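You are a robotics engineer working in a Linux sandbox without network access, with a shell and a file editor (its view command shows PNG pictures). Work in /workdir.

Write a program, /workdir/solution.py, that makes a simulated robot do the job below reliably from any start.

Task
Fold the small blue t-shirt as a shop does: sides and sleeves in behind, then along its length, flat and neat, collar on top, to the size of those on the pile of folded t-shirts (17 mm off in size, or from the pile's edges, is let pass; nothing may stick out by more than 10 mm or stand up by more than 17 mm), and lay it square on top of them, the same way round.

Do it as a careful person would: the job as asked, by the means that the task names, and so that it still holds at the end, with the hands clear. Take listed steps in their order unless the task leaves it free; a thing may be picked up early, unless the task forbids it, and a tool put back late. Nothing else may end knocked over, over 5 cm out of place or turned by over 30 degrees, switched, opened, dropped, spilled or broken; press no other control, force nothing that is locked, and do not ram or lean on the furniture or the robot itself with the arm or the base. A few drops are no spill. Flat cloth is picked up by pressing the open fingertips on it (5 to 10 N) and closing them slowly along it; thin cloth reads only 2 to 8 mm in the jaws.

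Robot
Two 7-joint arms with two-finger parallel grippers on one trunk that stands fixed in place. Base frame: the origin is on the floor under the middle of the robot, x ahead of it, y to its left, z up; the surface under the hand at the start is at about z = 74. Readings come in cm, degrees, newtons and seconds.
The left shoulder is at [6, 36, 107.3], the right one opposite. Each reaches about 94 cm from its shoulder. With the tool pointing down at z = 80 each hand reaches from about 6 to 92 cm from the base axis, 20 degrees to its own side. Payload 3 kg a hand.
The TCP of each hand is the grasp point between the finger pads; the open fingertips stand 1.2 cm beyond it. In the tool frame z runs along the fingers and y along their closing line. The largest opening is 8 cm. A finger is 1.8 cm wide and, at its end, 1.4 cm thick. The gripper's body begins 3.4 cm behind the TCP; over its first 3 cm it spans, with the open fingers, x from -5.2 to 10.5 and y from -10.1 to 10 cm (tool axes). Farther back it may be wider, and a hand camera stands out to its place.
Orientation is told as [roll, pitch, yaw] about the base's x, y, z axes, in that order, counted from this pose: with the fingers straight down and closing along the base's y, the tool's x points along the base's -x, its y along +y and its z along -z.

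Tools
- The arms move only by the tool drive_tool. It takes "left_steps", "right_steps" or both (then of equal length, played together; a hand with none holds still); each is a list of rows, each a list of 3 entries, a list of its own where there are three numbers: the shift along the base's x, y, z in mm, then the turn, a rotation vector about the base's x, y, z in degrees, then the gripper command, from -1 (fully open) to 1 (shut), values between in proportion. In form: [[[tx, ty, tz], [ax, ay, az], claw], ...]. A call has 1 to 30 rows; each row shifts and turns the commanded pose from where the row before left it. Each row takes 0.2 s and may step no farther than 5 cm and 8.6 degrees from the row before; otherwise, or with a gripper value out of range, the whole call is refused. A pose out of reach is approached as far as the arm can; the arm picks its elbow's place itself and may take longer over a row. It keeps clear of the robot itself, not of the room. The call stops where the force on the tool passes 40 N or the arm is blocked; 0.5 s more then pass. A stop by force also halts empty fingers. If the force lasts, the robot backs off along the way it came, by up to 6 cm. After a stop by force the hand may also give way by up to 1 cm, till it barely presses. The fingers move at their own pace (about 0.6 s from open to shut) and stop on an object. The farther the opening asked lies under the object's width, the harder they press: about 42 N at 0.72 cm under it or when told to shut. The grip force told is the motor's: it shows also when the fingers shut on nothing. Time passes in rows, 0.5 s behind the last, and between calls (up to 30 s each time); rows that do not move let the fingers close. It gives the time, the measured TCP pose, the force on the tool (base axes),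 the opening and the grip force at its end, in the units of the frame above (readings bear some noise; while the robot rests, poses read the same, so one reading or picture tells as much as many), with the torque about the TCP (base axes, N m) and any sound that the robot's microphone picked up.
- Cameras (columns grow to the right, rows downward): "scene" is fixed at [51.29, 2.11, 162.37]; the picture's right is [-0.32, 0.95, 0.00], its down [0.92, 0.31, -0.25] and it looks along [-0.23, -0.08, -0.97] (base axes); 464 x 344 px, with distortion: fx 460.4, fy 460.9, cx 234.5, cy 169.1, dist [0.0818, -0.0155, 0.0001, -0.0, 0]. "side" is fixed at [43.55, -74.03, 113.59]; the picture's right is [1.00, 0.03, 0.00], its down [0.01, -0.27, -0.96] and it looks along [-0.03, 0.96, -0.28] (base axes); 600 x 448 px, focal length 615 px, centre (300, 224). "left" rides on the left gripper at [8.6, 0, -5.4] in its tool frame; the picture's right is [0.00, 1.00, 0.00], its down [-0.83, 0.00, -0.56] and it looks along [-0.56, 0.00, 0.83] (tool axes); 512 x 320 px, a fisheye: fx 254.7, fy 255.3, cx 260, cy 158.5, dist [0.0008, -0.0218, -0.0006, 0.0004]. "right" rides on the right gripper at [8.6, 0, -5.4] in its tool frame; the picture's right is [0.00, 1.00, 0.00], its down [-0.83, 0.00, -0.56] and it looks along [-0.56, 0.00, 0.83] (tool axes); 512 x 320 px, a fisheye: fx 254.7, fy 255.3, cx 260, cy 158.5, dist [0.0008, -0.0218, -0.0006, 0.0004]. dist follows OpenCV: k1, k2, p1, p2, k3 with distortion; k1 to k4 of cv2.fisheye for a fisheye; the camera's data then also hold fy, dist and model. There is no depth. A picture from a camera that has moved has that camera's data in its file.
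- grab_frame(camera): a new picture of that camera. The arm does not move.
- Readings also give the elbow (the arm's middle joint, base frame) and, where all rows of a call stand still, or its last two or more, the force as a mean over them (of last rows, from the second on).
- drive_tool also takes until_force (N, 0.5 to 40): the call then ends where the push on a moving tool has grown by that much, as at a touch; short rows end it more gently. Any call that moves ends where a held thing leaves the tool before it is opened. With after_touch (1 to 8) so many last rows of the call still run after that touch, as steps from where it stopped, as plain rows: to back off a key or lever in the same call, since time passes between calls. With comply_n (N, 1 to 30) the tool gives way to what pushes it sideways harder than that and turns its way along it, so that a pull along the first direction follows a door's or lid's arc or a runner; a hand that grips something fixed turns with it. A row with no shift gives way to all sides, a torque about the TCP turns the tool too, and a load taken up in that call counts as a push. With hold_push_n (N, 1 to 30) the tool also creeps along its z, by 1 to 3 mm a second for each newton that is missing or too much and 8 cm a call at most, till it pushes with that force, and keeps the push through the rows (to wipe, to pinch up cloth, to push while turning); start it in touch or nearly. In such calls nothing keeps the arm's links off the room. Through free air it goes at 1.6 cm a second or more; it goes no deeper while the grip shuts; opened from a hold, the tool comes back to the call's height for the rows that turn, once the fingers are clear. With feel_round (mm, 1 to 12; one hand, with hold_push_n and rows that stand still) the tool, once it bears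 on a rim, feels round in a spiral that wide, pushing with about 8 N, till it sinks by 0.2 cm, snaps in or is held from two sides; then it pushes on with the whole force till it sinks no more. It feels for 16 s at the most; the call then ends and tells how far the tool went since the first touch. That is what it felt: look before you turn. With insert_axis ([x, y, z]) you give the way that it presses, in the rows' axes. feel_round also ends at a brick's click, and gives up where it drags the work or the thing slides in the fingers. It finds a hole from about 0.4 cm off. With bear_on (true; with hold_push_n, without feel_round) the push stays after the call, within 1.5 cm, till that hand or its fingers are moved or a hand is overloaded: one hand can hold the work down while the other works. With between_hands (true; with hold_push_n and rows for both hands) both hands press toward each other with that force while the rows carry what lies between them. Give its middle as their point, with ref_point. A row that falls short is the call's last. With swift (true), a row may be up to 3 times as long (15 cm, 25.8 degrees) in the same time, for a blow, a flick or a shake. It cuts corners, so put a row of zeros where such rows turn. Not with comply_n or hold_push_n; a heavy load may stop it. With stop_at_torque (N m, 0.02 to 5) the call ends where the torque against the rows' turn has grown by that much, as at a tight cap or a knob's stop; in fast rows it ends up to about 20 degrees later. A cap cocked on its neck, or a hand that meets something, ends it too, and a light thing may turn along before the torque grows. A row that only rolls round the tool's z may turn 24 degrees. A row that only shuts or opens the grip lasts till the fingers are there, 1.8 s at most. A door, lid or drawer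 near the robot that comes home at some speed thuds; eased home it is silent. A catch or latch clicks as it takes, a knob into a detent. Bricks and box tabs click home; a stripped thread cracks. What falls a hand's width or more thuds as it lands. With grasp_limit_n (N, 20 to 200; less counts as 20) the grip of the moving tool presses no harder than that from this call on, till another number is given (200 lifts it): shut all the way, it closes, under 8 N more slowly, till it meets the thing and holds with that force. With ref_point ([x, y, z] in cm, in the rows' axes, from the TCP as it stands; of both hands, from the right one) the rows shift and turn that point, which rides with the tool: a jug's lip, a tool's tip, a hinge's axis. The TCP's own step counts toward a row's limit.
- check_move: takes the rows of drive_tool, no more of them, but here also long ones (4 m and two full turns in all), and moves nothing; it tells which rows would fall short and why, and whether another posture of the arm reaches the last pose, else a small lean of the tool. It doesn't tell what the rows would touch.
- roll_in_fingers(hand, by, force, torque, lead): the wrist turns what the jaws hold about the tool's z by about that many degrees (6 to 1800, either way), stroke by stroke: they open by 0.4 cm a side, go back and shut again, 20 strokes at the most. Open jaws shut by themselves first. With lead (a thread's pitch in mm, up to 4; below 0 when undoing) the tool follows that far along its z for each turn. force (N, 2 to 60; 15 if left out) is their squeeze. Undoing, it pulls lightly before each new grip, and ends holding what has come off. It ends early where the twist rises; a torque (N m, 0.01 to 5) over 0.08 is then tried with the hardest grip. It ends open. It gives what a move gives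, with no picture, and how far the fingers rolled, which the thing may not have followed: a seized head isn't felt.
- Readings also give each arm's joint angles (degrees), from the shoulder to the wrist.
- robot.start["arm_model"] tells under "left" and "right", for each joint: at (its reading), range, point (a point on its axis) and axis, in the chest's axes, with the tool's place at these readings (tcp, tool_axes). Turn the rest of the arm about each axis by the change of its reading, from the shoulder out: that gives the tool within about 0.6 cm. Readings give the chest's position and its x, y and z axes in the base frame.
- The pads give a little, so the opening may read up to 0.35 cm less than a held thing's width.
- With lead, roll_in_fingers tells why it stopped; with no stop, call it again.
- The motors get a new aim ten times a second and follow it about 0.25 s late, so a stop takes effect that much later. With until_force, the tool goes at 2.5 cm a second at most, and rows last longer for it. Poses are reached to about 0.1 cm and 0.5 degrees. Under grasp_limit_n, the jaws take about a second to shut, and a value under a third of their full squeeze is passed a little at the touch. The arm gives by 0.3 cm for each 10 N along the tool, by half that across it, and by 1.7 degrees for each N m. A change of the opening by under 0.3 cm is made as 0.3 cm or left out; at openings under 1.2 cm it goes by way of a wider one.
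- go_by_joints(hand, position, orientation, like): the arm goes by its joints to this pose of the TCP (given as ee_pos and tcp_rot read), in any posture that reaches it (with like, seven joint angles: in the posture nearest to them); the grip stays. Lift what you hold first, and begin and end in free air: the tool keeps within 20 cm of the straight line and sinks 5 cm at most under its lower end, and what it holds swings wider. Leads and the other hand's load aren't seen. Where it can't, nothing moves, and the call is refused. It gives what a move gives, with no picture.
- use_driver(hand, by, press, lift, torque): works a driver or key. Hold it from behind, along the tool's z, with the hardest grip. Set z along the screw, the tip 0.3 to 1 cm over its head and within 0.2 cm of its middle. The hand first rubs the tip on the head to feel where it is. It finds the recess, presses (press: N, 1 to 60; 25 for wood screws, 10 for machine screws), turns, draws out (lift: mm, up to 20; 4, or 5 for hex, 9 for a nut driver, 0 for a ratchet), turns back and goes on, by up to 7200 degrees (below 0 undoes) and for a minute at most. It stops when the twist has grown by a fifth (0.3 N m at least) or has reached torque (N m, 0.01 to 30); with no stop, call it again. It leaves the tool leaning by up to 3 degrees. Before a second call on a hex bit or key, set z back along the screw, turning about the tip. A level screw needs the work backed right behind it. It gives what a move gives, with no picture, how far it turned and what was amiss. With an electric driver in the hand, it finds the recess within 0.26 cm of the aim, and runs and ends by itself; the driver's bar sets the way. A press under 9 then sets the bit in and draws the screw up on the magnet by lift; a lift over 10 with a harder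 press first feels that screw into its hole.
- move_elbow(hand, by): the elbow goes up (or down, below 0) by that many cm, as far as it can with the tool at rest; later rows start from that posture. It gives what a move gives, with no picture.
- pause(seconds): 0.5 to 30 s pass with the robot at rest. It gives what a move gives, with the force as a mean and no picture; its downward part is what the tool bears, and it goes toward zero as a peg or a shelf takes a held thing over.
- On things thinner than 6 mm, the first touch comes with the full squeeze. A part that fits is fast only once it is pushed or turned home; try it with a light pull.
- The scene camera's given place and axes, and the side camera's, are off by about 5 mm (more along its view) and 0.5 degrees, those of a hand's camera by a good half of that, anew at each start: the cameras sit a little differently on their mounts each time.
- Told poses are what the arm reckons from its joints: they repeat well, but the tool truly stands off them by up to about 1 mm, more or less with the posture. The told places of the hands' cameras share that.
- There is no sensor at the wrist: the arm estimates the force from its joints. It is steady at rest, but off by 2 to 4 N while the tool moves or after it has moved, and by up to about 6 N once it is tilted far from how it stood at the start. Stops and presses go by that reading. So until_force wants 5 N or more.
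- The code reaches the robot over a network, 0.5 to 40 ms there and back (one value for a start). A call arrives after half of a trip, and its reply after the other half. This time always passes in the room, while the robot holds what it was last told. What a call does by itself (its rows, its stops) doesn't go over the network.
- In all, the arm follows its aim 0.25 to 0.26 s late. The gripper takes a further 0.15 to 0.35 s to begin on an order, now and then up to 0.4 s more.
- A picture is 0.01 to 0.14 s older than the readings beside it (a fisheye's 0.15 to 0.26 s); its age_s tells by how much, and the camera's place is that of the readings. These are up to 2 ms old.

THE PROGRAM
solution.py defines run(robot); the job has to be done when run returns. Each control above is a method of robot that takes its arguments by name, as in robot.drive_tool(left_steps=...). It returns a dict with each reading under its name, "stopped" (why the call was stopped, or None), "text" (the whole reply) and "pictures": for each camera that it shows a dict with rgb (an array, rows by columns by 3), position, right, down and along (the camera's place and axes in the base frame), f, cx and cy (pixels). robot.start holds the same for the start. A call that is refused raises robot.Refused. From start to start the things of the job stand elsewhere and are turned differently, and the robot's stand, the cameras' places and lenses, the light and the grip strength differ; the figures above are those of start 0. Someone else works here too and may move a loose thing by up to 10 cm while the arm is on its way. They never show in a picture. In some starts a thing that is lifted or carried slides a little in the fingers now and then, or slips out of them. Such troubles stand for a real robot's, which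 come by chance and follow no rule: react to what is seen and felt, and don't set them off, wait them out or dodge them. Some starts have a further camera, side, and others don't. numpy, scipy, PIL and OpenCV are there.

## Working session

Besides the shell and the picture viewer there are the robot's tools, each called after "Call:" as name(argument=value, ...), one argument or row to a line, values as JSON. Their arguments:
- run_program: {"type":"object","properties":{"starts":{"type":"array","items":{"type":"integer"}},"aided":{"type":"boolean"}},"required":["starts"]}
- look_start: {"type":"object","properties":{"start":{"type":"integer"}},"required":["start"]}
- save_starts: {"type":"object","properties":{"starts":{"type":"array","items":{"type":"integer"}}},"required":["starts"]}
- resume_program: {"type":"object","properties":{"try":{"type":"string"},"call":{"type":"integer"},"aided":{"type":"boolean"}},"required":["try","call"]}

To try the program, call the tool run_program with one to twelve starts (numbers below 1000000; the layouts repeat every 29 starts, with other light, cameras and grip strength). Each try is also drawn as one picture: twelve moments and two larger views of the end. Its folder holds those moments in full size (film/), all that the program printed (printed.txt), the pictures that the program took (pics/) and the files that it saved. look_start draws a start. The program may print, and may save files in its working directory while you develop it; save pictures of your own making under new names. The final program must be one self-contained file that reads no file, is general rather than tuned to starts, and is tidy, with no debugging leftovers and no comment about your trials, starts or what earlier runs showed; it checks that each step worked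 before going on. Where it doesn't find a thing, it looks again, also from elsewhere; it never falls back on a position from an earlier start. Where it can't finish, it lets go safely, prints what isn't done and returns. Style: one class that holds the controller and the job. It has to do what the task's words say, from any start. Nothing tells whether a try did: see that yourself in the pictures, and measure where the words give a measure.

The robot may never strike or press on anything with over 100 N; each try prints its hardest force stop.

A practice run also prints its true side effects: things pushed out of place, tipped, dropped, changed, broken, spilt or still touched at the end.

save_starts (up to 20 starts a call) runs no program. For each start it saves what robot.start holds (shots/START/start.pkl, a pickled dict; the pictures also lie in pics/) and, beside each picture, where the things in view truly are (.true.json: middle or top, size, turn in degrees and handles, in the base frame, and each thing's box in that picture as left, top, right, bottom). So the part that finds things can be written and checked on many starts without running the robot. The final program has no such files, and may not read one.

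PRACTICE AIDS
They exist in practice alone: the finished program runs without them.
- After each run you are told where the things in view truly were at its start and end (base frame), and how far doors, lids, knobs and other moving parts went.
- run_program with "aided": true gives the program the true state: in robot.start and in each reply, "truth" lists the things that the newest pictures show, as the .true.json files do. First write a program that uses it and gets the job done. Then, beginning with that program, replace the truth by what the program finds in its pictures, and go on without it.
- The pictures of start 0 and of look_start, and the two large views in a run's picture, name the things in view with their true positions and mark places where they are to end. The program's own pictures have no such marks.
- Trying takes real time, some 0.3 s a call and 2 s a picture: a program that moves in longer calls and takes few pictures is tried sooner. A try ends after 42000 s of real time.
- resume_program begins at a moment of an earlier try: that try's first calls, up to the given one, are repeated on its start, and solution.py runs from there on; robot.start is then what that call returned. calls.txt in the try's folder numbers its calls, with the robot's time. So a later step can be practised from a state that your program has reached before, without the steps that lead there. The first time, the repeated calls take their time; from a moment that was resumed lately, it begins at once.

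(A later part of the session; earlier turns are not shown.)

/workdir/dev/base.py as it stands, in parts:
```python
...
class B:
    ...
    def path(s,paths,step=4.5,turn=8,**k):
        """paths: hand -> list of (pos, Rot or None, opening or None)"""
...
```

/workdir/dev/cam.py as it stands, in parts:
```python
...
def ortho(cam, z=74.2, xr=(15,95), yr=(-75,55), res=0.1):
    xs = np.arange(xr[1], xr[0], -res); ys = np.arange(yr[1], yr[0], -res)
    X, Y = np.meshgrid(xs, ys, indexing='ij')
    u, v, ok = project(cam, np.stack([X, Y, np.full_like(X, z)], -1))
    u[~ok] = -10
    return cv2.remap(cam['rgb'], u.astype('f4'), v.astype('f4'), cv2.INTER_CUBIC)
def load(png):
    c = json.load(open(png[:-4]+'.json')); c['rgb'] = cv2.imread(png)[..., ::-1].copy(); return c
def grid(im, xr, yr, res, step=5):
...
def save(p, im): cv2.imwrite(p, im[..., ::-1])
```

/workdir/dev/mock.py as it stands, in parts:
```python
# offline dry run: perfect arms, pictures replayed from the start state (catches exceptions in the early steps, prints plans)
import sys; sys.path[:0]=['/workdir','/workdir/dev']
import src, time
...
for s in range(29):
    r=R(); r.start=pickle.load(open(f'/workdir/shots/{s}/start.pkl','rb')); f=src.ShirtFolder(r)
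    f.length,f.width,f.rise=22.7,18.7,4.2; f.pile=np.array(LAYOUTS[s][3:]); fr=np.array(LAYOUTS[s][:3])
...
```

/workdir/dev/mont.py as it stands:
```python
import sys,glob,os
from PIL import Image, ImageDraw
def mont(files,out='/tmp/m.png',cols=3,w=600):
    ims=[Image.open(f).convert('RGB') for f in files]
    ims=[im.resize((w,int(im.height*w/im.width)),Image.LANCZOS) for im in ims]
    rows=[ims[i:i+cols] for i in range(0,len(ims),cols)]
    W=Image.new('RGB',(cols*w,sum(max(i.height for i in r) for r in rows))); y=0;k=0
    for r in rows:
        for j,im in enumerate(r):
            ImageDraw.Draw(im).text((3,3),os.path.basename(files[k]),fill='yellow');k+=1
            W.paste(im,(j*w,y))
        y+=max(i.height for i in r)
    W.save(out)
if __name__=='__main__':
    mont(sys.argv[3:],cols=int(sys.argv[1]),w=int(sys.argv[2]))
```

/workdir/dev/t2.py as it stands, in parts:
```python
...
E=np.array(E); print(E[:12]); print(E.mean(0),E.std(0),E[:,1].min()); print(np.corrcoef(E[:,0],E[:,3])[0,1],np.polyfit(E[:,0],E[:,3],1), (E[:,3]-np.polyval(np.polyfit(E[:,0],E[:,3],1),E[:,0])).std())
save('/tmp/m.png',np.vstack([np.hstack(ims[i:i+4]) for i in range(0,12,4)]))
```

```bash
cd /workdir && sed -n 225,282p src.py; ls shots/0 shots/0/pics; cat shots/0/pics/*scene*.true.json | head -c 3000
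```

```text
    def fit(self, points, shape, frame, keep=None):
        """Refine a frame on edge points; also gives the share of them that lie on the outline."""
        if keep is not None:
            points = points[keep(self.to_local(frame, points))]
        if len(points) < 100:
            return frame, 0.0
        points = points[::max(1, len(points) // 800)]
        for reach in (1.5, 0.3):
            frame = least_squares(lambda f: self.outside(shape, self.to_local(f, points)), frame, loss="cauchy",
                                  f_scale=reach, diff_step=None, max_nfev=25).x
        return frame, float(np.mean(np.abs(self.outside(shape, self.to_local(frame, points))) < 0.8))

    def edges(self, pictures, colour, z):
        return np.vstack([self.edge_points(self.top_view(picture, colour, z)) for picture in pictures])

    @staticmethod
    def line(along, across):
        """Robust straight line across = offset + slope * along."""
        return least_squares(lambda p: p[0] + p[1] * along - across, (np.median(across), 0), loss="cauchy", f_scale=0.2).x

    def square_up(self, points, frame, start, end):
        """Centre a frame between the two folded sides; gives it with the width at both ends."""
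        local = self.to_local(frame, points)
        local = local[(local[:, 0] > start + 2) & (local[:, 0] < end - 4) & (np.abs(local[:, 1]) > 5) & (np.abs(local[:, 1]) < 14)]
        sides = [local[local[:, 1] * side > 0] for side in (1, -1)]
        if min(len(side) for side in sides) < 30:
            raise self.Trouble("the folded sides are not seen")
        left, right = (self.line(*side.T) for side in sides)
        offset, slope = (left + right) / 2
        frame = np.append(self.to_base(frame, (0, offset)), frame[2] + np.degrees(np.arctan(slope)))
        return frame, [(left - right) @ (1, along) for along in (start, end)]

    def contour(self, picture, colour, z):
        """The outer border of the largest patch of that colour."""
        cloth = cv2.morphologyEx(self.top_view(picture, colour, z)[0].astype(np.uint8), cv2.MORPH_CLOSE, np.ones((7, 7)))
        borders = cv2.findContours(cloth, cv2.RETR_EXTERNAL, cv2.CHAIN_APPROX_NONE)[0]
        border = max(borders, key=cv2.contourArea, default=None)
        if border is None or cv2.contourArea(border) * self.CELL ** 2 < 250:
            return None
        return np.column_stack([self.GRID_X[border[:, 0, 1]], self.GRID_Y[border[:, 0, 0]]]).astype(float)

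    def box(self, points, heading):
        """Frame (middle, heading of the collar), length and width of a folded shirt."""
        middle, _, angle = cv2.minAreaRect(points.astype(np.float32))
        frame = np.array([*middle, angle + 90 * round((heading - angle) / 90)])
        frame, widths = self.square_up(points, frame, -10.5, 11.5)
        along, across = self.to_local(frame, points).T
        fold = np.median(along[(np.abs(across) < 6) & (along < 0)])
        collar = np.mean([along[(across * side > 0) & (along > 0)].max() for side in (1, -1)])
        frame[:2] = self.to_base(frame, ((fold + collar) / 2, 0))
        return frame, collar - fold + self.CELL, np.mean(widths) + self.CELL

    def collar_heading(self, points):
        """The heading of a folded shirt's end with the neck opening."""
        middle, size, angle = cv2.minAreaRect(points.astype(np.float32))
        frame = np.array([*middle, angle + (90 if size[0] < size[1] else 0)])
        along, across = self.to_local(frame, points).T
shots/0:
pics
start.pkl

shots/0/pics:
000_left.json
000_left.png
000_left.true.json
000_right.json
000_right.png
000_right.true.json
000_scene.json
000_scene.png
000_scene.true.json
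000_side.json
000_side.png
000_side.true.json
{"time_s": 0.0, "things": [{"name": "small blue t-shirt", "centre": [50.2, -0.9, 74.2], "corners": [[57.2, -27.7, 74.3], [65.7, 22.0, 74.3], [30.2, 19.4, 74.2], [24.6, -13.5, 74.2]], "top_z": 75.0, "own_corners": [[24.6, -13.5, 74.2], [30.2, 19.4, 74.2], [65.7, 22.0, 74.3], [57.2, -27.7, 74.3]], "lies_open": 1.0, "neck": [70.2, -4.3, 74.2], "box": [87, 123, 330, 347]}, {"name": "folded red t-shirt", "centre": [37.5, -51.8, 77.1], "size": [18.9, 22.9, 2.1], "yaw": -95.0, "tilt": 0, "foot_top_z": [76.1, 78.2], "box": [-3, 57, 16, 69]}, {"name": "folded yellow t-shirt", "centre": [37.4, -52.0, 75.0], "size": [18.9, 22.9, 2.1], "yaw": -98.0, "tilt": 0, "foot_top_z": [73.8, 76.2]}]}
```

```bash
cd /workdir && rm -f /tmp/m.png && cat > dev/t3.py <<'E'
import sys; sys.path.insert(0,'/workdir/dev')
from cam import *
xr,yr,res=(0,125),(-90,70),0.4
ims=[]
for s in [0,2,4,7,13,19,24,27,6]:
    st=pickle.load(open(f'/workdir/shots/{s}/start.pkl','rb'))
    acc=None
    for c in ['side','left','right','scene']:
        if c not in st['pictures']: continue
        im=ortho(st['pictures'][c],74.0,xr,yr,res)
        if acc is None: acc=im
        else:
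            m=im.sum(2)>0; acc[m]=im[m]
    im=grid(acc,xr,yr,res,10); cv2.putText(im,str(s),(60,40),0,0.8,(255,255,0),2); ims.append(im)
save('/tmp/m.png',np.vstack([np.hstack(ims[i:i+3]) for i in range(0,9,3)]))
E
python3 dev/t3.py
```

```text
(no output)
```

View /tmp/m.png

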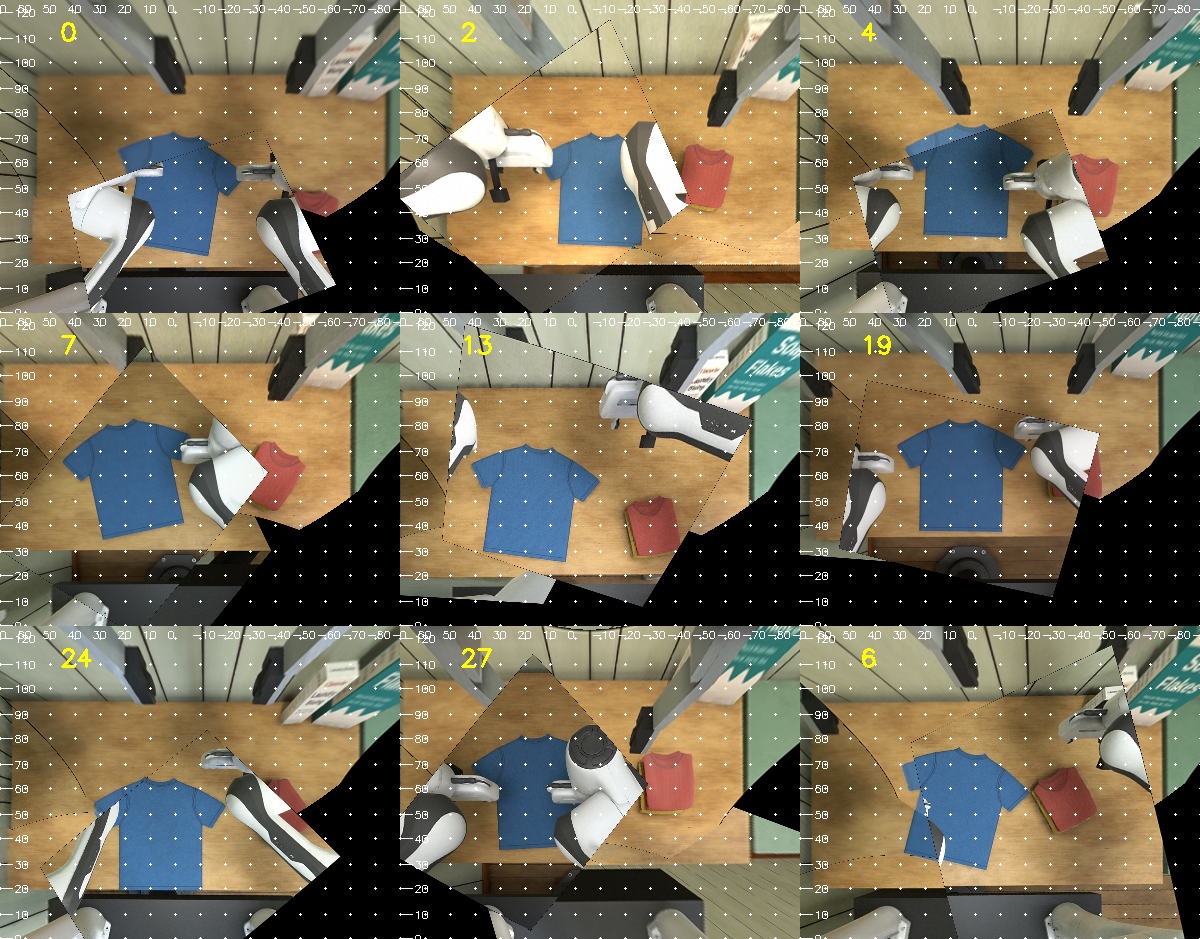

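```bash
cd /workdir && rm -f /tmp/m.png && cat > dev/t3.py <<'E'
import sys; sys.path.insert(0,'/workdir/dev')
from cam import *
xr,yr,res=(10,120),(-90,70),0.5
ims=[]
L=[1,3,5,8,9,10,11,12,14,15,16,17,18,20,21,22,23,25,26,28]
for s in L:
    st=pickle.load(open(f'/workdir/shots/{s}/start.pkl','rb'))
    acc=None
    for c in ['side','scene','left','right']:
        if c not in st['pictures']: continue
        im=ortho(st['pictures'][c],74.0,xr,yr,res)
        if acc is None: acc=im
        else:
            m=im.sum(2)>0; acc[m]=im[m]
    im=grid(acc,xr,yr,res,10); cv2.putText(im,str(s),(60,40),0,0.8,(255,255,0),2); ims.append(im)
save('/tmp/m.png',np.vstack([np.hstack(ims[i:i+4]) for i in range(0,20,4)]))
E
python3 dev/t3.py
```

```text
(no output)
```

View /tmp/m.png

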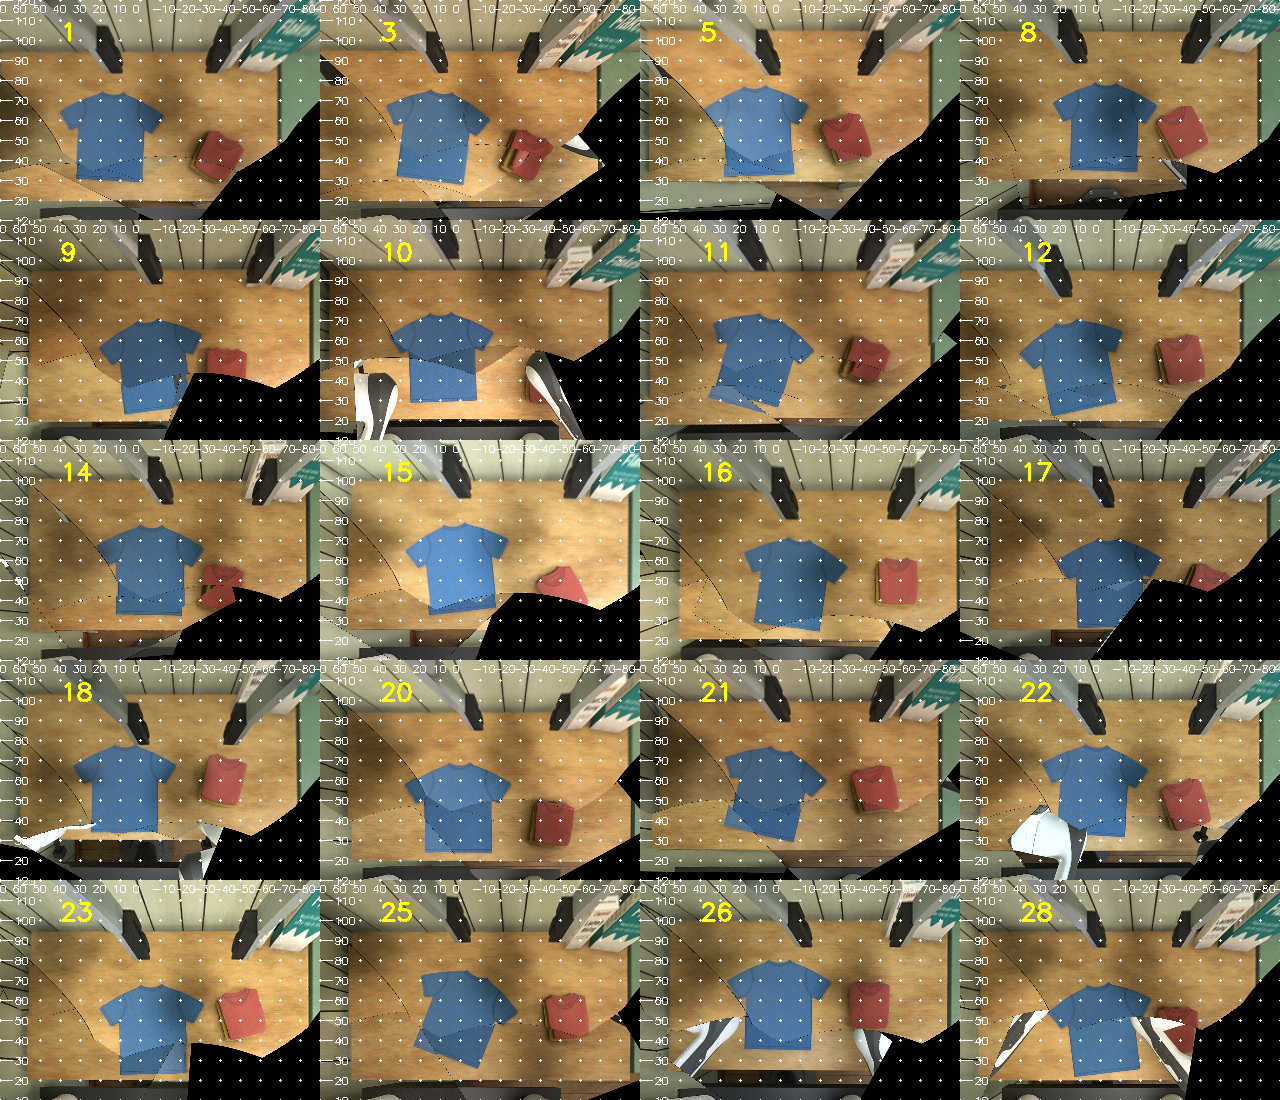

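```bash
cd /workdir; for s in 42 53 56 35 36 31; do echo == $s; grep -B5 '^pinch' runs/011_start$s/log.txt | grep -v '    J' | grep -v '^--' | cut -c1-230; done | head -70; echo; grep -h 'force\|blocked' runs/011_start*/log.txt | cut -c1-330
```

```text
== 42
close look [25.32 16.44 -7.8 ] 0.92 [ 0.22 -0.17  0.  ] [ 0.1  -0.06  0.  ]
  t=11.2  |r [55.67, -12.65, 75.43] err[0.01 0.05 0.38] F[-5.1, -0.3, 10.0] o3.27 g0 |l [25.06, 0.78, 75.39] err[-0.05  0.    0.34] F[-1.0, 0.8, 8.2] o2.94 g0
  t=12.7  |r [55.72, -11.04, 75.45] err[0.12 0.02 0.4 ] F[-2.0, -1.5, 8.1] o0.30 g8 |l [25.31, 2.08, 75.4] err[ 0.   -0.18  0.35] F[-0.8, -2.8, 8.8] o0.30 g36
pinch [(0.3, 7.6), (0.3, 35.6)]
close look [25.25 15.53 -7.28] 0.88 [-0.04  0.11  0.  ] [ 0.01 -0.14  0.  ]
  t=25.4  |l [61.86, 35.73, 75.36] err[ 0.03 -0.04  0.31] F[-2.5, -1.2, 6.1] o3.27 g0 |r [28.97, 30.58, 75.43] err[-0.04  0.04  0.38] F[-2.2, -2.0, 10.8] o2.94 g0
  t=26.9  |l [61.52, 34.26, 75.43] err[0.18 0.06 0.38] F[0.4, 0.7, 4.2] o0.23 g36 |r [28.76, 29.25, 75.49] err[-0.06  0.2   0.44] F[-2.7, 4.8, 7.9] o0.28 g36
pinch [(0.23, 35.6), (0.28, 35.6)]
  t=47.1  |l [74.18, 13.72, 75.59] err[ 0.08 -0.09  0.29] F[-1.0, -1.3, 1.1] o4.60 g0 |r [73.96, -1.04, 75.62] err[-0.13  0.15  0.32] F[-3.4, -0.9, 0.9] o4.58 g0
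  t=48.6  |l [71.89, 13.7, 75.65] err[ 0.09 -0.11  0.35] F[0.1, -0.3, 1.8] o0.41 g37 |r [71.81, -1.1, 75.69] err[0.02 0.09 0.39] F[-1.6, 0.4, 4.5] o0.53 g9
pinch [(0.41, 36.6), (0.53, 9.2)]
  t=77.8  |r [36.12, -14.15, 76.11] err[0.01 0.29 0.21] F[-0.9, 1.9, 5.7] o4.16 g0
  t=79.3  |r [35.51, -12.29, 76.23] err[0.12 0.17 0.33] F[-0.7, -0.7, 6.4] o0.69 g17
pinch [(0.69, 16.9)]
== 53
close look [20.23  6.65  0.3 ] 0.97 [-0.02 -0.31  0.  ] [ 0.17 -0.03  0.  ]
  t=6.5  |r [54.16, -18.05, 75.37] err[0.05 0.05 0.32] F[-1.8, -2.6, 7.5] o3.31 g0 |l [22.24, -8.89, 75.39] err[-0.03 -0.03  0.34] F[-0.2, 3.1, 11.7] o2.99 g0
  t=8.0  |r [54.02, -16.45, 75.42] err[0.21 0.03 0.37] F[1.3, -2.4, 7.2] o0.25 g27 |l [22.24, -7.53, 75.42] err[-0.03 -0.17  0.37] F[1.4, -2.4, 9.2] o0.32 g27
pinch [(0.25, 27.4), (0.32, 27.2)]
== 56
== 35
== 36
close look [29.63  2.62 11.72] 0.98 [-0.18 -0.34  0.  ] [0.28 0.09 0.  ]
  t=11.7  |r [67.55, -14.96, 75.38] err[0.03 0.02 0.33] F[-1.6, -2.2, 3.9] o3.32 g0 |l [34.8, -12.13, 75.43] err[-0.02 -0.02  0.38] F[-1.1, 1.5, 7.6] o2.94 g0
  t=13.8  |r [66.98, -13.43, 75.42] err[0.07 0.01 0.37] F[-0.9, -1.6, 6.9] o0.25 g19 |l [34.59, -10.75, 75.44] err[ 0.08 -0.11  0.39] F[-0.2, -1.6, 10.2] o0.25 g43
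pinch [(0.25, 19.1), (0.25, 43.4)]
== 31
close look [ 27.57 -10.03  -2.59] 0.92 [ 0.57 -0.08  0.  ] [-0.09  0.    0.  ]
  t=6.1  |r [60.81, -36.23, 75.37] err[ 0.05 -0.01  0.32] F[-1.1, -2.7, 5.2] o3.30 g0 |l [28.59, -25.59, 75.39] err[ 0.01 -0.    0.34] F[0.0, 0.5, 7.7] o3.00 g0
  t=7.6  |r [60.74, -34.67, 75.42] err[ 0.19 -0.09  0.37] F[0.7, -4.0, 7.1] o0.24 g29 |l [28.63, -24.29, 75.43] err[-0.02 -0.2   0.38] F[0.4, -3.4, 8.1] o0.36 g29
pinch [(0.24, 29.2), (0.36, 29.3)]

  t=18.0 stopped in row 3 (right hand): the force on the tool passed its limit at 52 N (the readings are from after the stop) (hand on the other arm); the commanded pose is now the measured one |l [39.49, -4.08, 88.6] err[0. 0. 0.] F[-2.3, -1.4, 2.3] o3.27 g0 |r [51.79, -10.54, 90.51] err[0. 0. 0.] F[1.3, -1.5, -1.5] o3.03 g0
  t=13.8 stopped in row 5 (right hand): the force on the tool passed its limit at 48 N (the readings are from after the stop) (hand on the other arm); the commanded pose is now the measured one |r [40.36, 12.79, 83.86] err[0. 0. 0.] F[0.1, 0.1, -0.6] o3.33 g0 |l [53.9, 18.1, 83.97] err[0. 0. 0.] F[-0.9, -1.2, -0.5] o2.99 g0
  t=23.5 stopped in row 2 (left hand): the arm was blocked (arm near the other arm); the commanded pose is now the measured one |l [34.66, 4.06, 86.25] err[0. 0. 0.] F[1.6, 1.3, 0.5] o3.35 g0 |r [58.63, 9.43, 89.01] err[0. 0. 0.] F[-1.4, 1.3, -1.9] o2.94 g0
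  t=20.6 stopped in row 4 (left hand): the force on the tool passed its limit at 40 N (the readings are from after the stop); the commanded pose is now the measured one |l [54.21, 31.12, 75.42] err[0. 0. 0.] F[0.4, 0.3, 1.3] o3.31 g0 |r [21.67, 21.84, 75.41] err[0. 0. 0.] F[-0.1, -1.6, 2.1] o3.02 g0
  t=13.0 stopped in row 4 (right hand): the force on the tool passed its limit at 40 N (the readings are from after the stop); the commanded pose is now the measured one |r [61.39, -15.55, 75.39] err[0. 0. 0.] F[0.6, 0.1, 0.2] o3.26 g0 |l [29.78, -5.36, 75.41] err[0. 0. 0.] F[-2.1, -0.2, 0.2] o3.00 g0
```

```bash
cd /workdir && cut -c1-250 runs/011_start42/log.txt | grep -v 'truth\|red' | head -90; python3 -c "
import pickle
s=pickle.load(open('shots/0/start.pkl','rb'));print(s['arm_model']['right']);print([k for k in s])"
```

```text
{'PULL': 90, 'END_LAY': 1.5}
  t=2.6  |l [40.65, 29.85, 107.23] err[ 0.01 -0.02  0.03] F[-0.6, 0.1, -1.6] o4.00 g0 |r [46.91, -41.94, 110.03] err[-0.09  0.06  0.03] F[-0.5, 1.7, -0.2] o4.00 g0
    J [-0.52, 35.88, 139.29] [4.7, -26.1, 4.4, 142.7, 2.8, 77.1, 2.5] [5.02, -38.19, 139.89] [7.8, -16.5, -14.1, 129.4, -4.8, 80.5, -4.0]
survey [27.01 20.04 -7.82] 0.88 [ 38.61 -30.08  11.38] 21.09 17.9 {'left': np.float64(0.17531689453125002), 'right': np.float64(-0.32234912109375)}
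make room [-2 -4  0] [25.01 16.04 -7.82] 12.18
  t=5.8  |r [56.74, -1.7, 83.23] err[-0.09  0.02 -0.07] F[-1.2, -1.1, -0.9] o8.00 g0 |l [30.65, 9.92, 83.37] err[-0.02 -0.03  0.07] F[-1.2, 0.7, -0.7] o8.00 g0
    J [25.49, -23.2, 130.2] [32.8, 30.9, 1.3, 113.2, -1.1, 36.1, 42.7] [12.2, 29.89, 138.8] [16.4, 1.0, 29.8, 163.3, -1.9, 15.9, 40.3]
  t=8.2  |r [54.8, -5.71, 83.28] err[-0.03  0.01 -0.02] F[-1.9, -0.5, -0.8] o8.00 g0 |l [28.62, 5.98, 83.33] err[-0.05  0.03  0.03] F[-0.4, 0.5, -1.3] o8.00 g0
    J [24.2, -25.1, 132.1] [30.5, 26.0, 1.2, 121.9, -1.0, 32.1, 40.4] [13.02, 28.9, 138.4] [18.7, 3.6, 32.6, 160.2, -6.6, 17.0, 49.9]
  t=9.7  |r [55.08, -12.93, 85.15] err[-0.04  0.02 -0.05] F[-0.4, 0.8, -0.2] o3.27 g0 |l [24.66, 0.5, 85.27] err[-0.02  0.06  0.07] F[-0.6, 0.4, -1.4] o2.97 g0
    J [22.91, -29.1, 134.4] [20.3, 19.4, 4.4, 129.7, 2.5, 29.9, 20.1] [11.6, 27.99, 138.51] [25.0, 3.3, 36.5, 154.4, -8.8, 25.5, 61.8]
close look [25.32 16.44 -7.8 ] 0.92 [ 0.22 -0.17  0.  ] [ 0.1  -0.06  0.  ]
  t=11.2  |r [55.67, -12.65, 75.43] err[0.01 0.05 0.38] F[-5.1, -0.3, 10.0] o3.27 g0 |l [25.06, 0.78, 75.39] err[-0.05  0.    0.34] F[-1.0, 0.8, 8.2] o2.94 g0
    J [28.6, -26.72, 128.91] [21.1, 33.9, 3.5, 125.5, 1.6, 19.6, 20.3] [20.5, 22.01, 132.99] [37.3, 23.8, 16.7, 148.8, -40.7, 13.4, 85.2]
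  t=12.7  |r [55.72, -11.04, 75.45] err[0.12 0.02 0.4 ] F[-2.0, -1.5, 8.1] o0.30 g8 |l [25.31, 2.08, 75.4] err[ 0.   -0.18  0.35] F[-0.8, -2.8, 8.8] o0.30 g36
    J [28.61, -26.1, 128.69] [22.5, 34.5, 3.6, 124.3, 1.7, 19.6, 21.7] [20.32, 22.49, 133.31] [37.0, 22.8, 15.3, 150.7, -42.0, 11.9, 85.1]
pinch [(0.3, 7.6), (0.3, 35.6)]
  t=16.2  |r [58.98, 13.92, 76.59] err[-0.05 -0.06 -0.01] F[-2.4, 0.7, 3.2] o0.28 g7 |l [26.31, 9.32, 76.35] err[0.04 0.03 0.05] F[-1.4, 0.0, -0.3] o0.30 g36
    J [28.3, -14.79, 118.22] [43.6, 55.8, -0.4, 78.6, 0.5, 45.6, 60.7] [19.71, 25.7, 135.1] [32.8, 17.1, 8.5, 160.7, -47.5, 3.8, 80.7]
  t=18.8  |r [60.2, 17.78, 83.54] err[-0.05 -0.   -0.06] F[-1.2, -0.1, -2.0] o2.99 g0 |l [26.8, 13.26, 83.3] err[-0.01  0.01  0.  ] F[0.5, -0.3, -2.1] o2.99 g0
    J [27.81, -14.2, 118.11] [45.0, 56.0, -0.4, 66.9, 0.5, 57.1, 62.5] [6.9, 29.69, 139.3] [6.0, -7.2, 48.3, 171.5, 21.8, 14.4, 25.1]
  t=20.9  |l [47.52, 30.6, 105.22] err[0.08 0.03 0.02] F[-1.0, -1.4, -2.5] o3.98 g0 |r [42.67, -3.14, 105.1] err[-0.16 -0.02 -0.1 ] F[-1.3, 1.2, -2.0] o3.98 g0
    J [6.79, 33.8, 139.88] [-9.6, -13.3, 16.3, 133.4, 3.2, 73.4, -3.1] [11.11, -31.9, 139.29] [34.8, -3.1, 3.5, 123.8, 11.0, 69.0, 41.6]
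first side [24.36 14.65 -6.56] 0.79 [-832.73   -0.14]
  t=23.9  |l [60.89, 35.24, 85.27] err[ 0.17 -0.01  0.07] F[0.1, -0.1, -1.0] o3.29 g0 |r [27.76, 29.87, 85.24] err[-0.16  0.03  0.04] F[-1.4, 0.2, -2.1] o2.99 g0
    J [24.8, 36.08, 134.01] [-0.7, 20.6, 1.2, 126.7, 4.0, 33.9, -19.7] [16.59, -10.79, 125.09] [64.4, 42.4, 9.1, 88.8, -8.6, 52.6, 83.5]
close look [25.25 15.53 -7.28] 0.88 [-0.04  0.11  0.  ] [ 0.01 -0.14  0.  ]
  t=25.4  |l [61.86, 35.73, 75.36] err[ 0.03 -0.04  0.31] F[-2.5, -1.2, 6.1] o3.27 g0 |r [28.97, 30.58, 75.43] err[-0.04  0.04  0.38] F[-2.2, -2.0, 10.8] o2.94 g0
    J [30.88, 35.99, 128.41] [0.0, 35.1, 0.2, 122.1, 6.1, 23.7, -22.5] [17.91, -7.9, 118.91] [65.0, 54.7, 7.6, 82.6, -9.4, 46.2, 83.5]
  t=26.9  |l [61.52, 34.26, 75.43] err[0.18 0.06 0.38] F[0.4, 0.7, 4.2] o0.23 g36 |r [28.76, 29.25, 75.49] err[-0.06  0.2   0.44] F[-2.7, 4.8, 7.9] o0.28 g36
    J [30.7, 35.5, 128.61] [1.0, 34.6, 0.7, 123.1, 6.4, 22.8, -21.3] [17.92, -8.5, 120.2] [64.5, 52.2, 7.5, 87.4, -9.6, 43.5, 83.6]
pinch [(0.23, 35.6), (0.28, 35.6)]
  t=30.3  |l [58.13, 9.15, 77.09] err[-0.01 -0.06  0.09] F[-0.1, -0.4, -1.2] o0.23 g36 |r [27.81, 22.46, 76.4] err[-0.16  0.09  0.1 ] F[-1.8, 0.8, 2.0] o0.28 g36
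    J [28.1, 24.1, 128.31] [28.8, 35.5, -1.4, 117.6, 1.6, 26.9, 29.0] [17.81, -11.8, 125.81] [61.8, 41.1, 7.6, 108.4, -9.7, 31.1, 83.1]
  t=32.4  |l [58.38, 5.2, 84.12] err[ 0.05 -0.01  0.12] F[-0.5, -0.7, -2.2] o3.01 g0 |r [27.3, 18.42, 83.36] err[-0.16  0.02  0.06] F[-0.8, 0.8, 0.3] o2.97 g0
    J [25.3, 24.21, 130.91] [31.9, 29.1, -1.4, 114.6, 1.0, 36.1, 32.6] [16.01, -16.6, 131.6] [59.1, 27.4, 9.4, 119.7, -7.8, 33.4, 81.2]
  t=35.9  |l [47.2, 29.8, 105.21] err[-0.04 -0.05  0.01] F[0.5, 0.2, -3.0] o4.03 g0 |r [42.79, -3.89, 105.25] err[-0.14 -0.02  0.05] F[-2.0, 1.0, -0.3] o3.98 g0
    J [5.9, 25.7, 138.31] [-49.4, -23.0, 53.6, 133.4, 17.0, 75.6, -13.8] [10.99, -31.99, 139.31] [33.7, -3.3, 3.9, 123.8, 10.6, 69.8, 40.4]
strip [24.46 16.42 -6.78] 0.98 [19.47 18.43]
  t=38.2  |l [57.23, 12.52, 83.98] err[0.   0.   0.08] F[0.3, -0.3, -1.8] o8.00 g0 |r [33.28, 15.45, 83.98] err[-0.11  0.1   0.08] F[-1.1, 0.7, 0.9] o7.98 g0
    J [29.6, 40.2, 129.49] [-25.4, 36.7, 49.8, 121.6, -43.5, 41.7, 47.0] [17.9, -18.2, 131.99] [52.9, 26.4, 9.1, 120.0, -7.2, 34.3, 73.9]
  t=41.2  |l [65.03, 5.83, 83.99] err[ 0.03 -0.09  0.09] F[-0.4, -0.8, -3.4] o8.00 g0 |r [40.9, 5.98, 84.03] err[-0.1   0.06  0.13] F[-1.9, 0.2, -0.9] o7.98 g0
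    J [34.1, 35.62, 123.89] [-11.1, 48.4, 44.5, 98.3, -42.3, 51.6, 51.6] [20.01, -22.71, 133.6] [39.1, 21.9, 10.7, 128.1, -7.6, 30.4, 55.5]
  t=43.9  |l [62.07, 18.91, 95.31] err[ 0.07 -0.01  0.11] F[0.1, -0.6, -2.3] o4.60 g0 |r [61.96, -6.95, 95.32] err[-0.04  0.13  0.12] F[-2.7, 1.1, -1.1] o4.58 g0
    J [26.71, 47.58, 129.69] [-48.7, 40.6, 73.4, 115.0, -45.6, 60.6, -43.5] [24.7, -30.3, 133.39] [8.2, 22.8, 21.0, 107.2, -10.0, 52.1, -56.0]
strip [32.19  6.33 -0.03] 0.81 [19.45 19.01]
  t=46.0  |l [74.17, 13.79, 81.27] err[ 0.07 -0.02  0.07] F[-0.5, 0.6, -1.2] o4.60 g0 |r [73.95, -1.08, 81.29] err[-0.14  0.11  0.09] F[-1.4, -0.9, -0.2] o4.58 g0
    J [37.39, 39.29, 115.6] [-18.1, 65.9, 52.6, 77.9, -52.6, 65.0, -47.8] [35.51, -24.42, 115.1] [17.3, 62.0, 16.2, 60.7, -14.8, 61.9, -57.3]
  t=47.1  |l [74.18, 13.72, 75.59] err[ 0.08 -0.09  0.29] F[-1.0, -1.3, 1.1] o4.60 g0 |r [73.96, -1.04, 75.62] err[-0.13  0.15  0.32] F[-3.4, -0.9, 0.9] o4.58 g0
    J [38.1, 38.39, 112.48] [-15.5, 70.9, 48.8, 75.2, -54.0, 61.0, -48.0] [35.99, -23.91, 111.39] [18.2, 68.6, 15.3, 56.9, -15.3, 58.8, -57.5]
  t=48.6  |l [71.89, 13.7, 75.65] err[ 0.09 -0.11  0.35] F[0.1, -0.3, 1.8] o0.41 g37 |r [71.81, -1.1, 75.69] err[0.02 0.09 0.39] F[-1.6, 0.4, 4.5] o0.53 g9
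    J [37.73, 40.1, 113.88] [-18.9, 68.7, 50.2, 82.6, -56.3, 58.8, -44.5] [35.71, -24.39, 114.4] [17.4, 63.2, 15.4, 67.5, -15.8, 53.7, -55.2]
pinch [(0.41, 36.6), (0.53, 9.2)]
  t=52.0  |l [36.45, 13.75, 76.9] err[ 0.05 -0.08  0.2 ] F[-1.3, -0.8, -0.4] o0.41 g36 |r [36.25, -1.11, 76.92] err[-0.14  0.06  0.22] F[-3.4, 3.5, 2.5] o0.51 g8
    J [28.1, 42.31, 130.6] [-32.6, 34.5, 53.3, 150.2, -76.3, 27.9, -0.1] [23.1, -24.2, 132.5] [28.2, 25.2, 16.2, 141.4, -25.5, 15.8, -22.2]
  t=54.7  |l [32.48, 13.75, 83.79] err[ 0.08 -0.08  0.09] F[-1.2, -0.2, -2.1] o3.01 g0 |r [32.39, -1.11, 83.81] err[-0.    0.06  0.11] F[-2.4, 0.2, 0.9] o3.01 g0
    J [19.78, 42.99, 136.1] [-59.1, 23.4, 85.7, 161.4, -56.5, 28.4, -10.5] [16.52, -27.49, 136.99] [22.6, 10.6, 27.9, 149.0, -12.7, 22.2, -28.0]
  t=58.7  |l [45.13, 31.93, 102.12] err[ 0.13 -0.07  0.12] F[0.4, -1.5, -2.1] o3.01 g0 |r [38.07, 1.43, 100.23] err[0.03 0.1  0.03] F[-1.1, -0.8, -2.4] o3.01 g0
    J [4.41, 53.5, 134.82] [-117.6, 39.3, 125.9, 148.6, -35.5, 62.2, 34.0] [11.59, -30.02, 138.92] [14.6, -0.1, 32.0, 127.9, 10.1, 60.9, 41.4]
  t=59.8  |r [38.04, 6.45, 100.28] err[-0.    0.12  0.08] F[-2.8, -0.1, -1.6] o3.01 g0
    J [14.79, -28.5, 137.81] [17.3, 7.0, 33.7, 120.5, 6.2, 61.6, 48.0]
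packet [ 42.2    6.48 179.59] 22.58 19.22
  t=62.2  |r [35.58, -30.57, 104.47] err[-0.08  0.1   0.07] F[-2.9, 1.9, -1.1] o3.01 g0
    J [-6.1, -35.8, 137.59] [3.4, -36.2, 6.3, 154.6, 3.8, 73.5, -4.6]
pile [ 38.31 -30.29  12.4 ] 21.71 17.74
  t=67.0  |r [42.22, 6.63, 84.55] err[0.02 0.15 0.1 ] F[-1.4, -1.2, 1.0] o7.96 g0
    J [22.2, -24.0, 133.01] [28.1, 24.1, 20.9, 125.0, -15.6, 33.3, -119.2]
  t=73.5  |r [33.35, -7.47, 84.49] err[0.02 0.17 0.04] F[-2.1, 0.7, -3.0] o7.96 g0
    J [12.08, -28.2, 138.39] [75.5, 3.3, -28.3, 157.0, 4.9, 20.3, 30.4]
  t=75.1  |r [30.38, -8.09, 100.26] err[-0.02  0.19  0.06] F[-2.2, 2.8, -0.2] o7.96 g0
    J [8.29, -42.41, 139.2] [74.5, -22.9, -28.1, 149.2, -3.8, 60.9, 39.0]
packet [33.41 -7.03 20.02] 21.89 19.27
  t=76.7  |r [36.18, -14.22, 82.31] err[0.07 0.22 0.11] F[-2.1, 0.0, 1.1] o4.16 g0
    J [13.3, -27.6, 138.0] [73.5, 6.0, -33.7, 160.0, 25.4, 15.7, -4.4]
  t=77.8  |r [36.12, -14.15, 76.11] err[0.01 0.29 0.21] F[-0.9, 1.9, 5.7] o4.16 g0
    J [17.1, -21.11, 134.11] [59.1, 20.3, -13.2, 153.7, 55.4, 9.1, -28.1]
  t=79.3  |r [35.51, -12.29, 76.23] err[0.12 0.17 0.33] F[-0.7, -0.7, 6.4] o0.69 g17
    J [16.4, -20.41, 134.1] [62.3, 20.6, -13.7, 153.0, 53.5, 9.1, -23.4]
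pinch [(0.69, 16.9)]
  t=81.1  |r [36.56, -19.41, 82.83] err[-0.1   0.19  0.13] F[-0.9, 1.2, -1.5] o0.67 g15
    J [13.3, -31.2, 138.8] [81.0, 1.3, -51.3, 165.1, 5.2, 14.3, 4.7]
hang
  t=83.0  |r [39.53, -36.05, 80.85] err[-0.09  0.19  0.15] F[-2.2, 2.0, 1.6] o0.69 g16
    J [16.51, -31.41, 137.9] [55.8, 7.7, -47.6, 165.2, 31.2, 11.4, -42.2]
  t=85.6  |r [40.94, -39.86, 87.79] err[-0.05  0.13  0.09] F[-1.8, -0.4, -2.2] o2.99 g0
    J [7.39, -45.3, 138.61] [48.0, -17.7, -62.0, 163.3, -32.9, 29.3, -3.4]
  t=87.4  |r [35.34, -30.79, 104.53] err[-0.04  0.15  0.13] F[-1.8, 0.8, -2.1] o2.99 g0
    J [-2.69, -50.41, 135.31] [44.4, -42.8, -31.1, 154.3, -19.2, 77.2, 16.6]
packet [ 38.09 -30.01  12.99] 20.09 19.55
{'at': [7.65, -4.01, 5.03, 130.36, 0.45, 53.63, 12.42], 'range': [[-164.0, 164.0], [-99.0, 99.0], [-164.0, 164.0], [6.0, 174.0], [-164.0, 164.0], [-33.0, 179.0], [-209.0, 119.0]], 'point': [[6.0, -36.0, 0.0], [6.0, -36.0, 0.0], [3.81, -36.29, 31.52], [11.84, -34.49, 32.1], [46.8, -26.73, 15.98], [46.8, -26.73, 15.98], [55.4, -24.84, 5.28]], 'axis': [[0.0, 0.0, 1.0], [-0.1331, 0.9911, 0.0], [-0.0693, -0.0093, 0.9976], [-0.2192, 0.9757, -0.0061], [0.7865, 0.173, -0.5928], [-0.2146, 0.9767, 0.0003], [0.0001, 0.0003, -1.0]], 'slides': [False, False, False, False, False, False, False], 'tcp': [55.4, -24.84, -4.72], 'tool_axes': [[-1.0, 0.0005, -0.0001], [0.0005, 1.0, 0.0003], [0.0001, 0.0003, -1.0]]}
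['stopped', 'text', 't', 'left_ee_pos', 'left_tcp_rot', 'left_contact_force', 'left_wrist_torque', 'left_opening', 'left_grasp_force', 'left_joint angles', 'left_elbow', 'right_ee_pos', 'right_tcp_rot', 'right_contact_force', 'right_wrist_torque', 'right_opening', 'right_grasp_force', 'right_joint angles', 'right_elbow', 'chest position', 'chest axes', 'pictures', 'arm_model']
```

```bash
cd /workdir && ls runs/011_start42 runs/008_start207 runs/009_start207 | head -120; grep -n 'truth' runs/011_start42/log.txt | cut -c1-250; cat runs/011_start42/calls.txt | cut -c1-90 | sed -n 35,70p
```

```text
runs/008_start207:
00a_right.pkl
00a_right.png
01spin_right.pkl
01spin_right.png
01spin_side.pkl
01spin_side.png
02b_right.pkl
02b_right.png
03pinch_right.pkl
03pinch_right.png
04drag_right.pkl
04drag_right.png
04drag_scene.pkl
04drag_scene.png
04drag_side.pkl
04drag_side.png
05drag_right.pkl
05drag_right.png
05drag_scene.pkl
05drag_scene.png
05drag_side.pkl
05drag_side.png
06drag_right.pkl
06drag_right.png
06drag_scene.pkl
06drag_scene.png
06drag_side.pkl
06drag_side.png
07over_right.pkl
07over_right.png
08open_right.pkl
08open_right.png
09c_right.pkl
09c_right.png
calls.txt
film
film.png
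log.txt
pics
printed.txt
solution.py

runs/009_start207:
00b_right.pkl
00b_right.png
01pinch_right.pkl
01pinch_right.png
02drag_right.pkl
02drag_right.png
03over_right.pkl
03over_right.png
04open_right.pkl
04open_right.png
05c_right.pkl
05c_right.png
06d_right.pkl
06d_right.png
07e_right.pkl
07e_right.png
calls.txt
film
film.png
log.txt
pics
printed.txt
solution.py

runs/011_start42:
00look_left.pkl
00look_left.png
00look_right.pkl
00look_right.png
01look_left.pkl
01look_left.png
01look_right.pkl
01look_right.png
02pinch_left.pkl
02pinch_left.png
02pinch_right.pkl
02pinch_right.png
03over_left.pkl
03over_left.png
03over_right.pkl
03over_right.png
04open_left.pkl
04open_left.png
04open_right.pkl
04open_right.png
05look_left.pkl
05look_left.png
05look_right.pkl
05look_right.png
06look_left.pkl
06look_left.png
06look_right.pkl
06look_right.png
07pinch_left.pkl
07pinch_left.png
07pinch_right.pkl
07pinch_right.png
08over_left.pkl
08over_left.png
08over_right.pkl
08over_right.png
09open_left.pkl
09open_left.png
09open_right.pkl
09open_right.png
10look_left.pkl
10look_left.png
10look_right.pkl
10look_right.png
11look_left.pkl
11look_left.png
11look_right.pkl
11look_right.png
12pinch_left.pkl
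12pinch_left.png
12pinch_right.pkl
4:  truth [[25.0, 3.8, 74.2], [29.6, 36.8, 74.2], [65.0, 40.5, 74.3], [58.1, -9.5, 74.3]] [70.3 14.3 74.2] 74.8 [[58.1, -9.5, 74.3], [65.0, 40.5, 74.3], [29.6, 36.8, 74.2], [25.0, 3.8, 74.2]]
14:  truth [[23.0, -0.3, 74.2], [27.3, 32.7, 74.2], [62.8, 36.7, 74.2], [56.1, -13.3, 74.2]] [68.1 10.6 74.2] 74.8 [[56.1, -13.3, 74.2], [62.8, 36.7, 74.2], [27.3, 32.7, 74.2], [23.0, -0.3, 74.2]]
28:  truth [[25.5, 12.8, 75.7], [26.9, 31.8, 74.2], [62.3, 36.4, 74.2], [59.5, 16.7, 75.1]] [67.9 10.2 74.2] 75.9 [[66.0, 1.4, 74.8], [62.3, 36.4, 74.2], [26.9, 31.8, 74.2], [24.0, 6.5, 74.7]]
33:  truth [[25.5, 12.8, 75.7], [26.9, 31.8, 74.2], [62.3, 36.4, 74.2], [59.5, 16.7, 75.1]] [67.9 10.2 74.2] 75.9 [[66.0, 1.4, 74.8], [62.3, 36.4, 74.2], [26.9, 31.8, 74.2], [24.0, 6.5, 74.7]]
46:  truth [[25.4, 13.0, 75.7], [26.1, 19.9, 75.7], [58.0, 7.6, 75.6], [59.5, 17.3, 75.0]] [67.9 10.9 74.2] 76.0 [[66.1, 2.0, 74.7], [68.4, 19.8, 75.1], [26.2, 25.3, 74.2], [24.0, 6.7, 74.5]]
55:  truth [[33.3, 3.0, 75.5], [33.2, 10.1, 75.7], [66.1, 1.1, 75.4], [66.5, 11.1, 74.7]] [75.4  5.6 74.2] 76.0 [[32.5, -3.3, 74.3], [74.6, -3.4, 74.7], [74.9, 14.7, 74.7], [32.5, 15.7, 74.3]]
73:  truth [[33.6, 3.2, 75.1], [34.0, 9.7, 74.7], [40.4, 11.9, 74.9], [39.9, 1.0, 74.9]] [32.   5.2 74.2] 77.7 [[32.9, -2.8, 74.2], [52.8, -3.2, 75.3], [52.6, 15.6, 75.8], [33.3, 16.1, 74.3]]
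78:  truth [[33.6, 3.2, 75.1], [34.0, 9.7, 74.7], [40.4, 11.9, 74.9], [39.9, 1.0, 74.9]] [32.   5.2 74.2] 77.7 [[32.9, -2.8, 74.2], [52.8, -3.2, 75.3], [52.6, 15.6, 75.8], [33.3, 16.1, 74.3]]
87:  truth [[40.3, -1.2, 75.0], [42.4, -7.3, 74.8], [37.1, -11.6, 74.9], [33.9, -1.2, 74.9]] [42.7 -2.6 74.2] 77.2 [[26.8, -19.4, 75.6], [45.3, -13.0, 74.3], [38.9, 5.0, 74.2], [20.2, -1.6, 75.1]]
106:  truth [[44.3, -22.6, 78.6], [46.9, -31.9, 79.1], [41.2, -35.8, 79.2], [38.0, -22.9, 77.5]] [ 47.6 -27.4  78.3] 81.5 [[30.9, -40.2, 79.5], [50.0, -36.6, 79.3], [43.3, -17.4, 74.4], [26.0, -23.1, 78.7]]
35 35.9 s drive_tool
36 35.9 s grab_frame
37 36.0 s grab_frame
38 38.2 s drive_tool
39 41.2 s drive_tool
40 43.9 s drive_tool
41 44.0 s grab_frame
42 44.0 s grab_frame
43 46.0 s drive_tool
44 47.1 s drive_tool
45 48.6 s drive_tool
46 48.6 s grab_frame
47 48.6 s grab_frame
48 52.0 s drive_tool
49 52.0 s grab_frame
50 52.0 s grab_frame
51 54.7 s drive_tool
52 54.8 s grab_frame
53 54.8 s grab_frame
54 58.7 s drive_tool
55 59.8 s drive_tool
56 59.8 s grab_frame
57 62.2 s drive_tool
58 62.2 s grab_frame
59 67.0 s drive_tool
60 73.5 s drive_tool
61 75.1 s drive_tool
62 75.1 s grab_frame
63 76.7 s drive_tool
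64 77.8 s drive_tool
65 79.3 s drive_tool
66 79.3 s grab_frame
67 81.1 s drive_tool
68 81.1 s grab_frame
69 81.1 s grab_frame
70 83.0 s drive_tool
```

```bash
cd /workdir && rm -f /tmp/m.png && ls runs/011_start42 | sed -n '50,100p' | grep png | tr '\n' ' '; python3 dev/mont.py 2 700 runs/011_start42/15look_right.png runs/011_start42/14open_right.png runs/008_start207/09c_right.png runs/008_start207/06drag_side.png
```

```text
12pinch_left.png 12pinch_right.png 13over_left.png 13over_right.png 14open_left.png 14open_right.png 15look_right.png 16look_right.png 17look_right.png 18pinch_right.png 19hang_right.png 19hang_side.png 20over_right.png 21open_right.png 22look_right.png 23end_scene.png 23end_side.png film.png 
```

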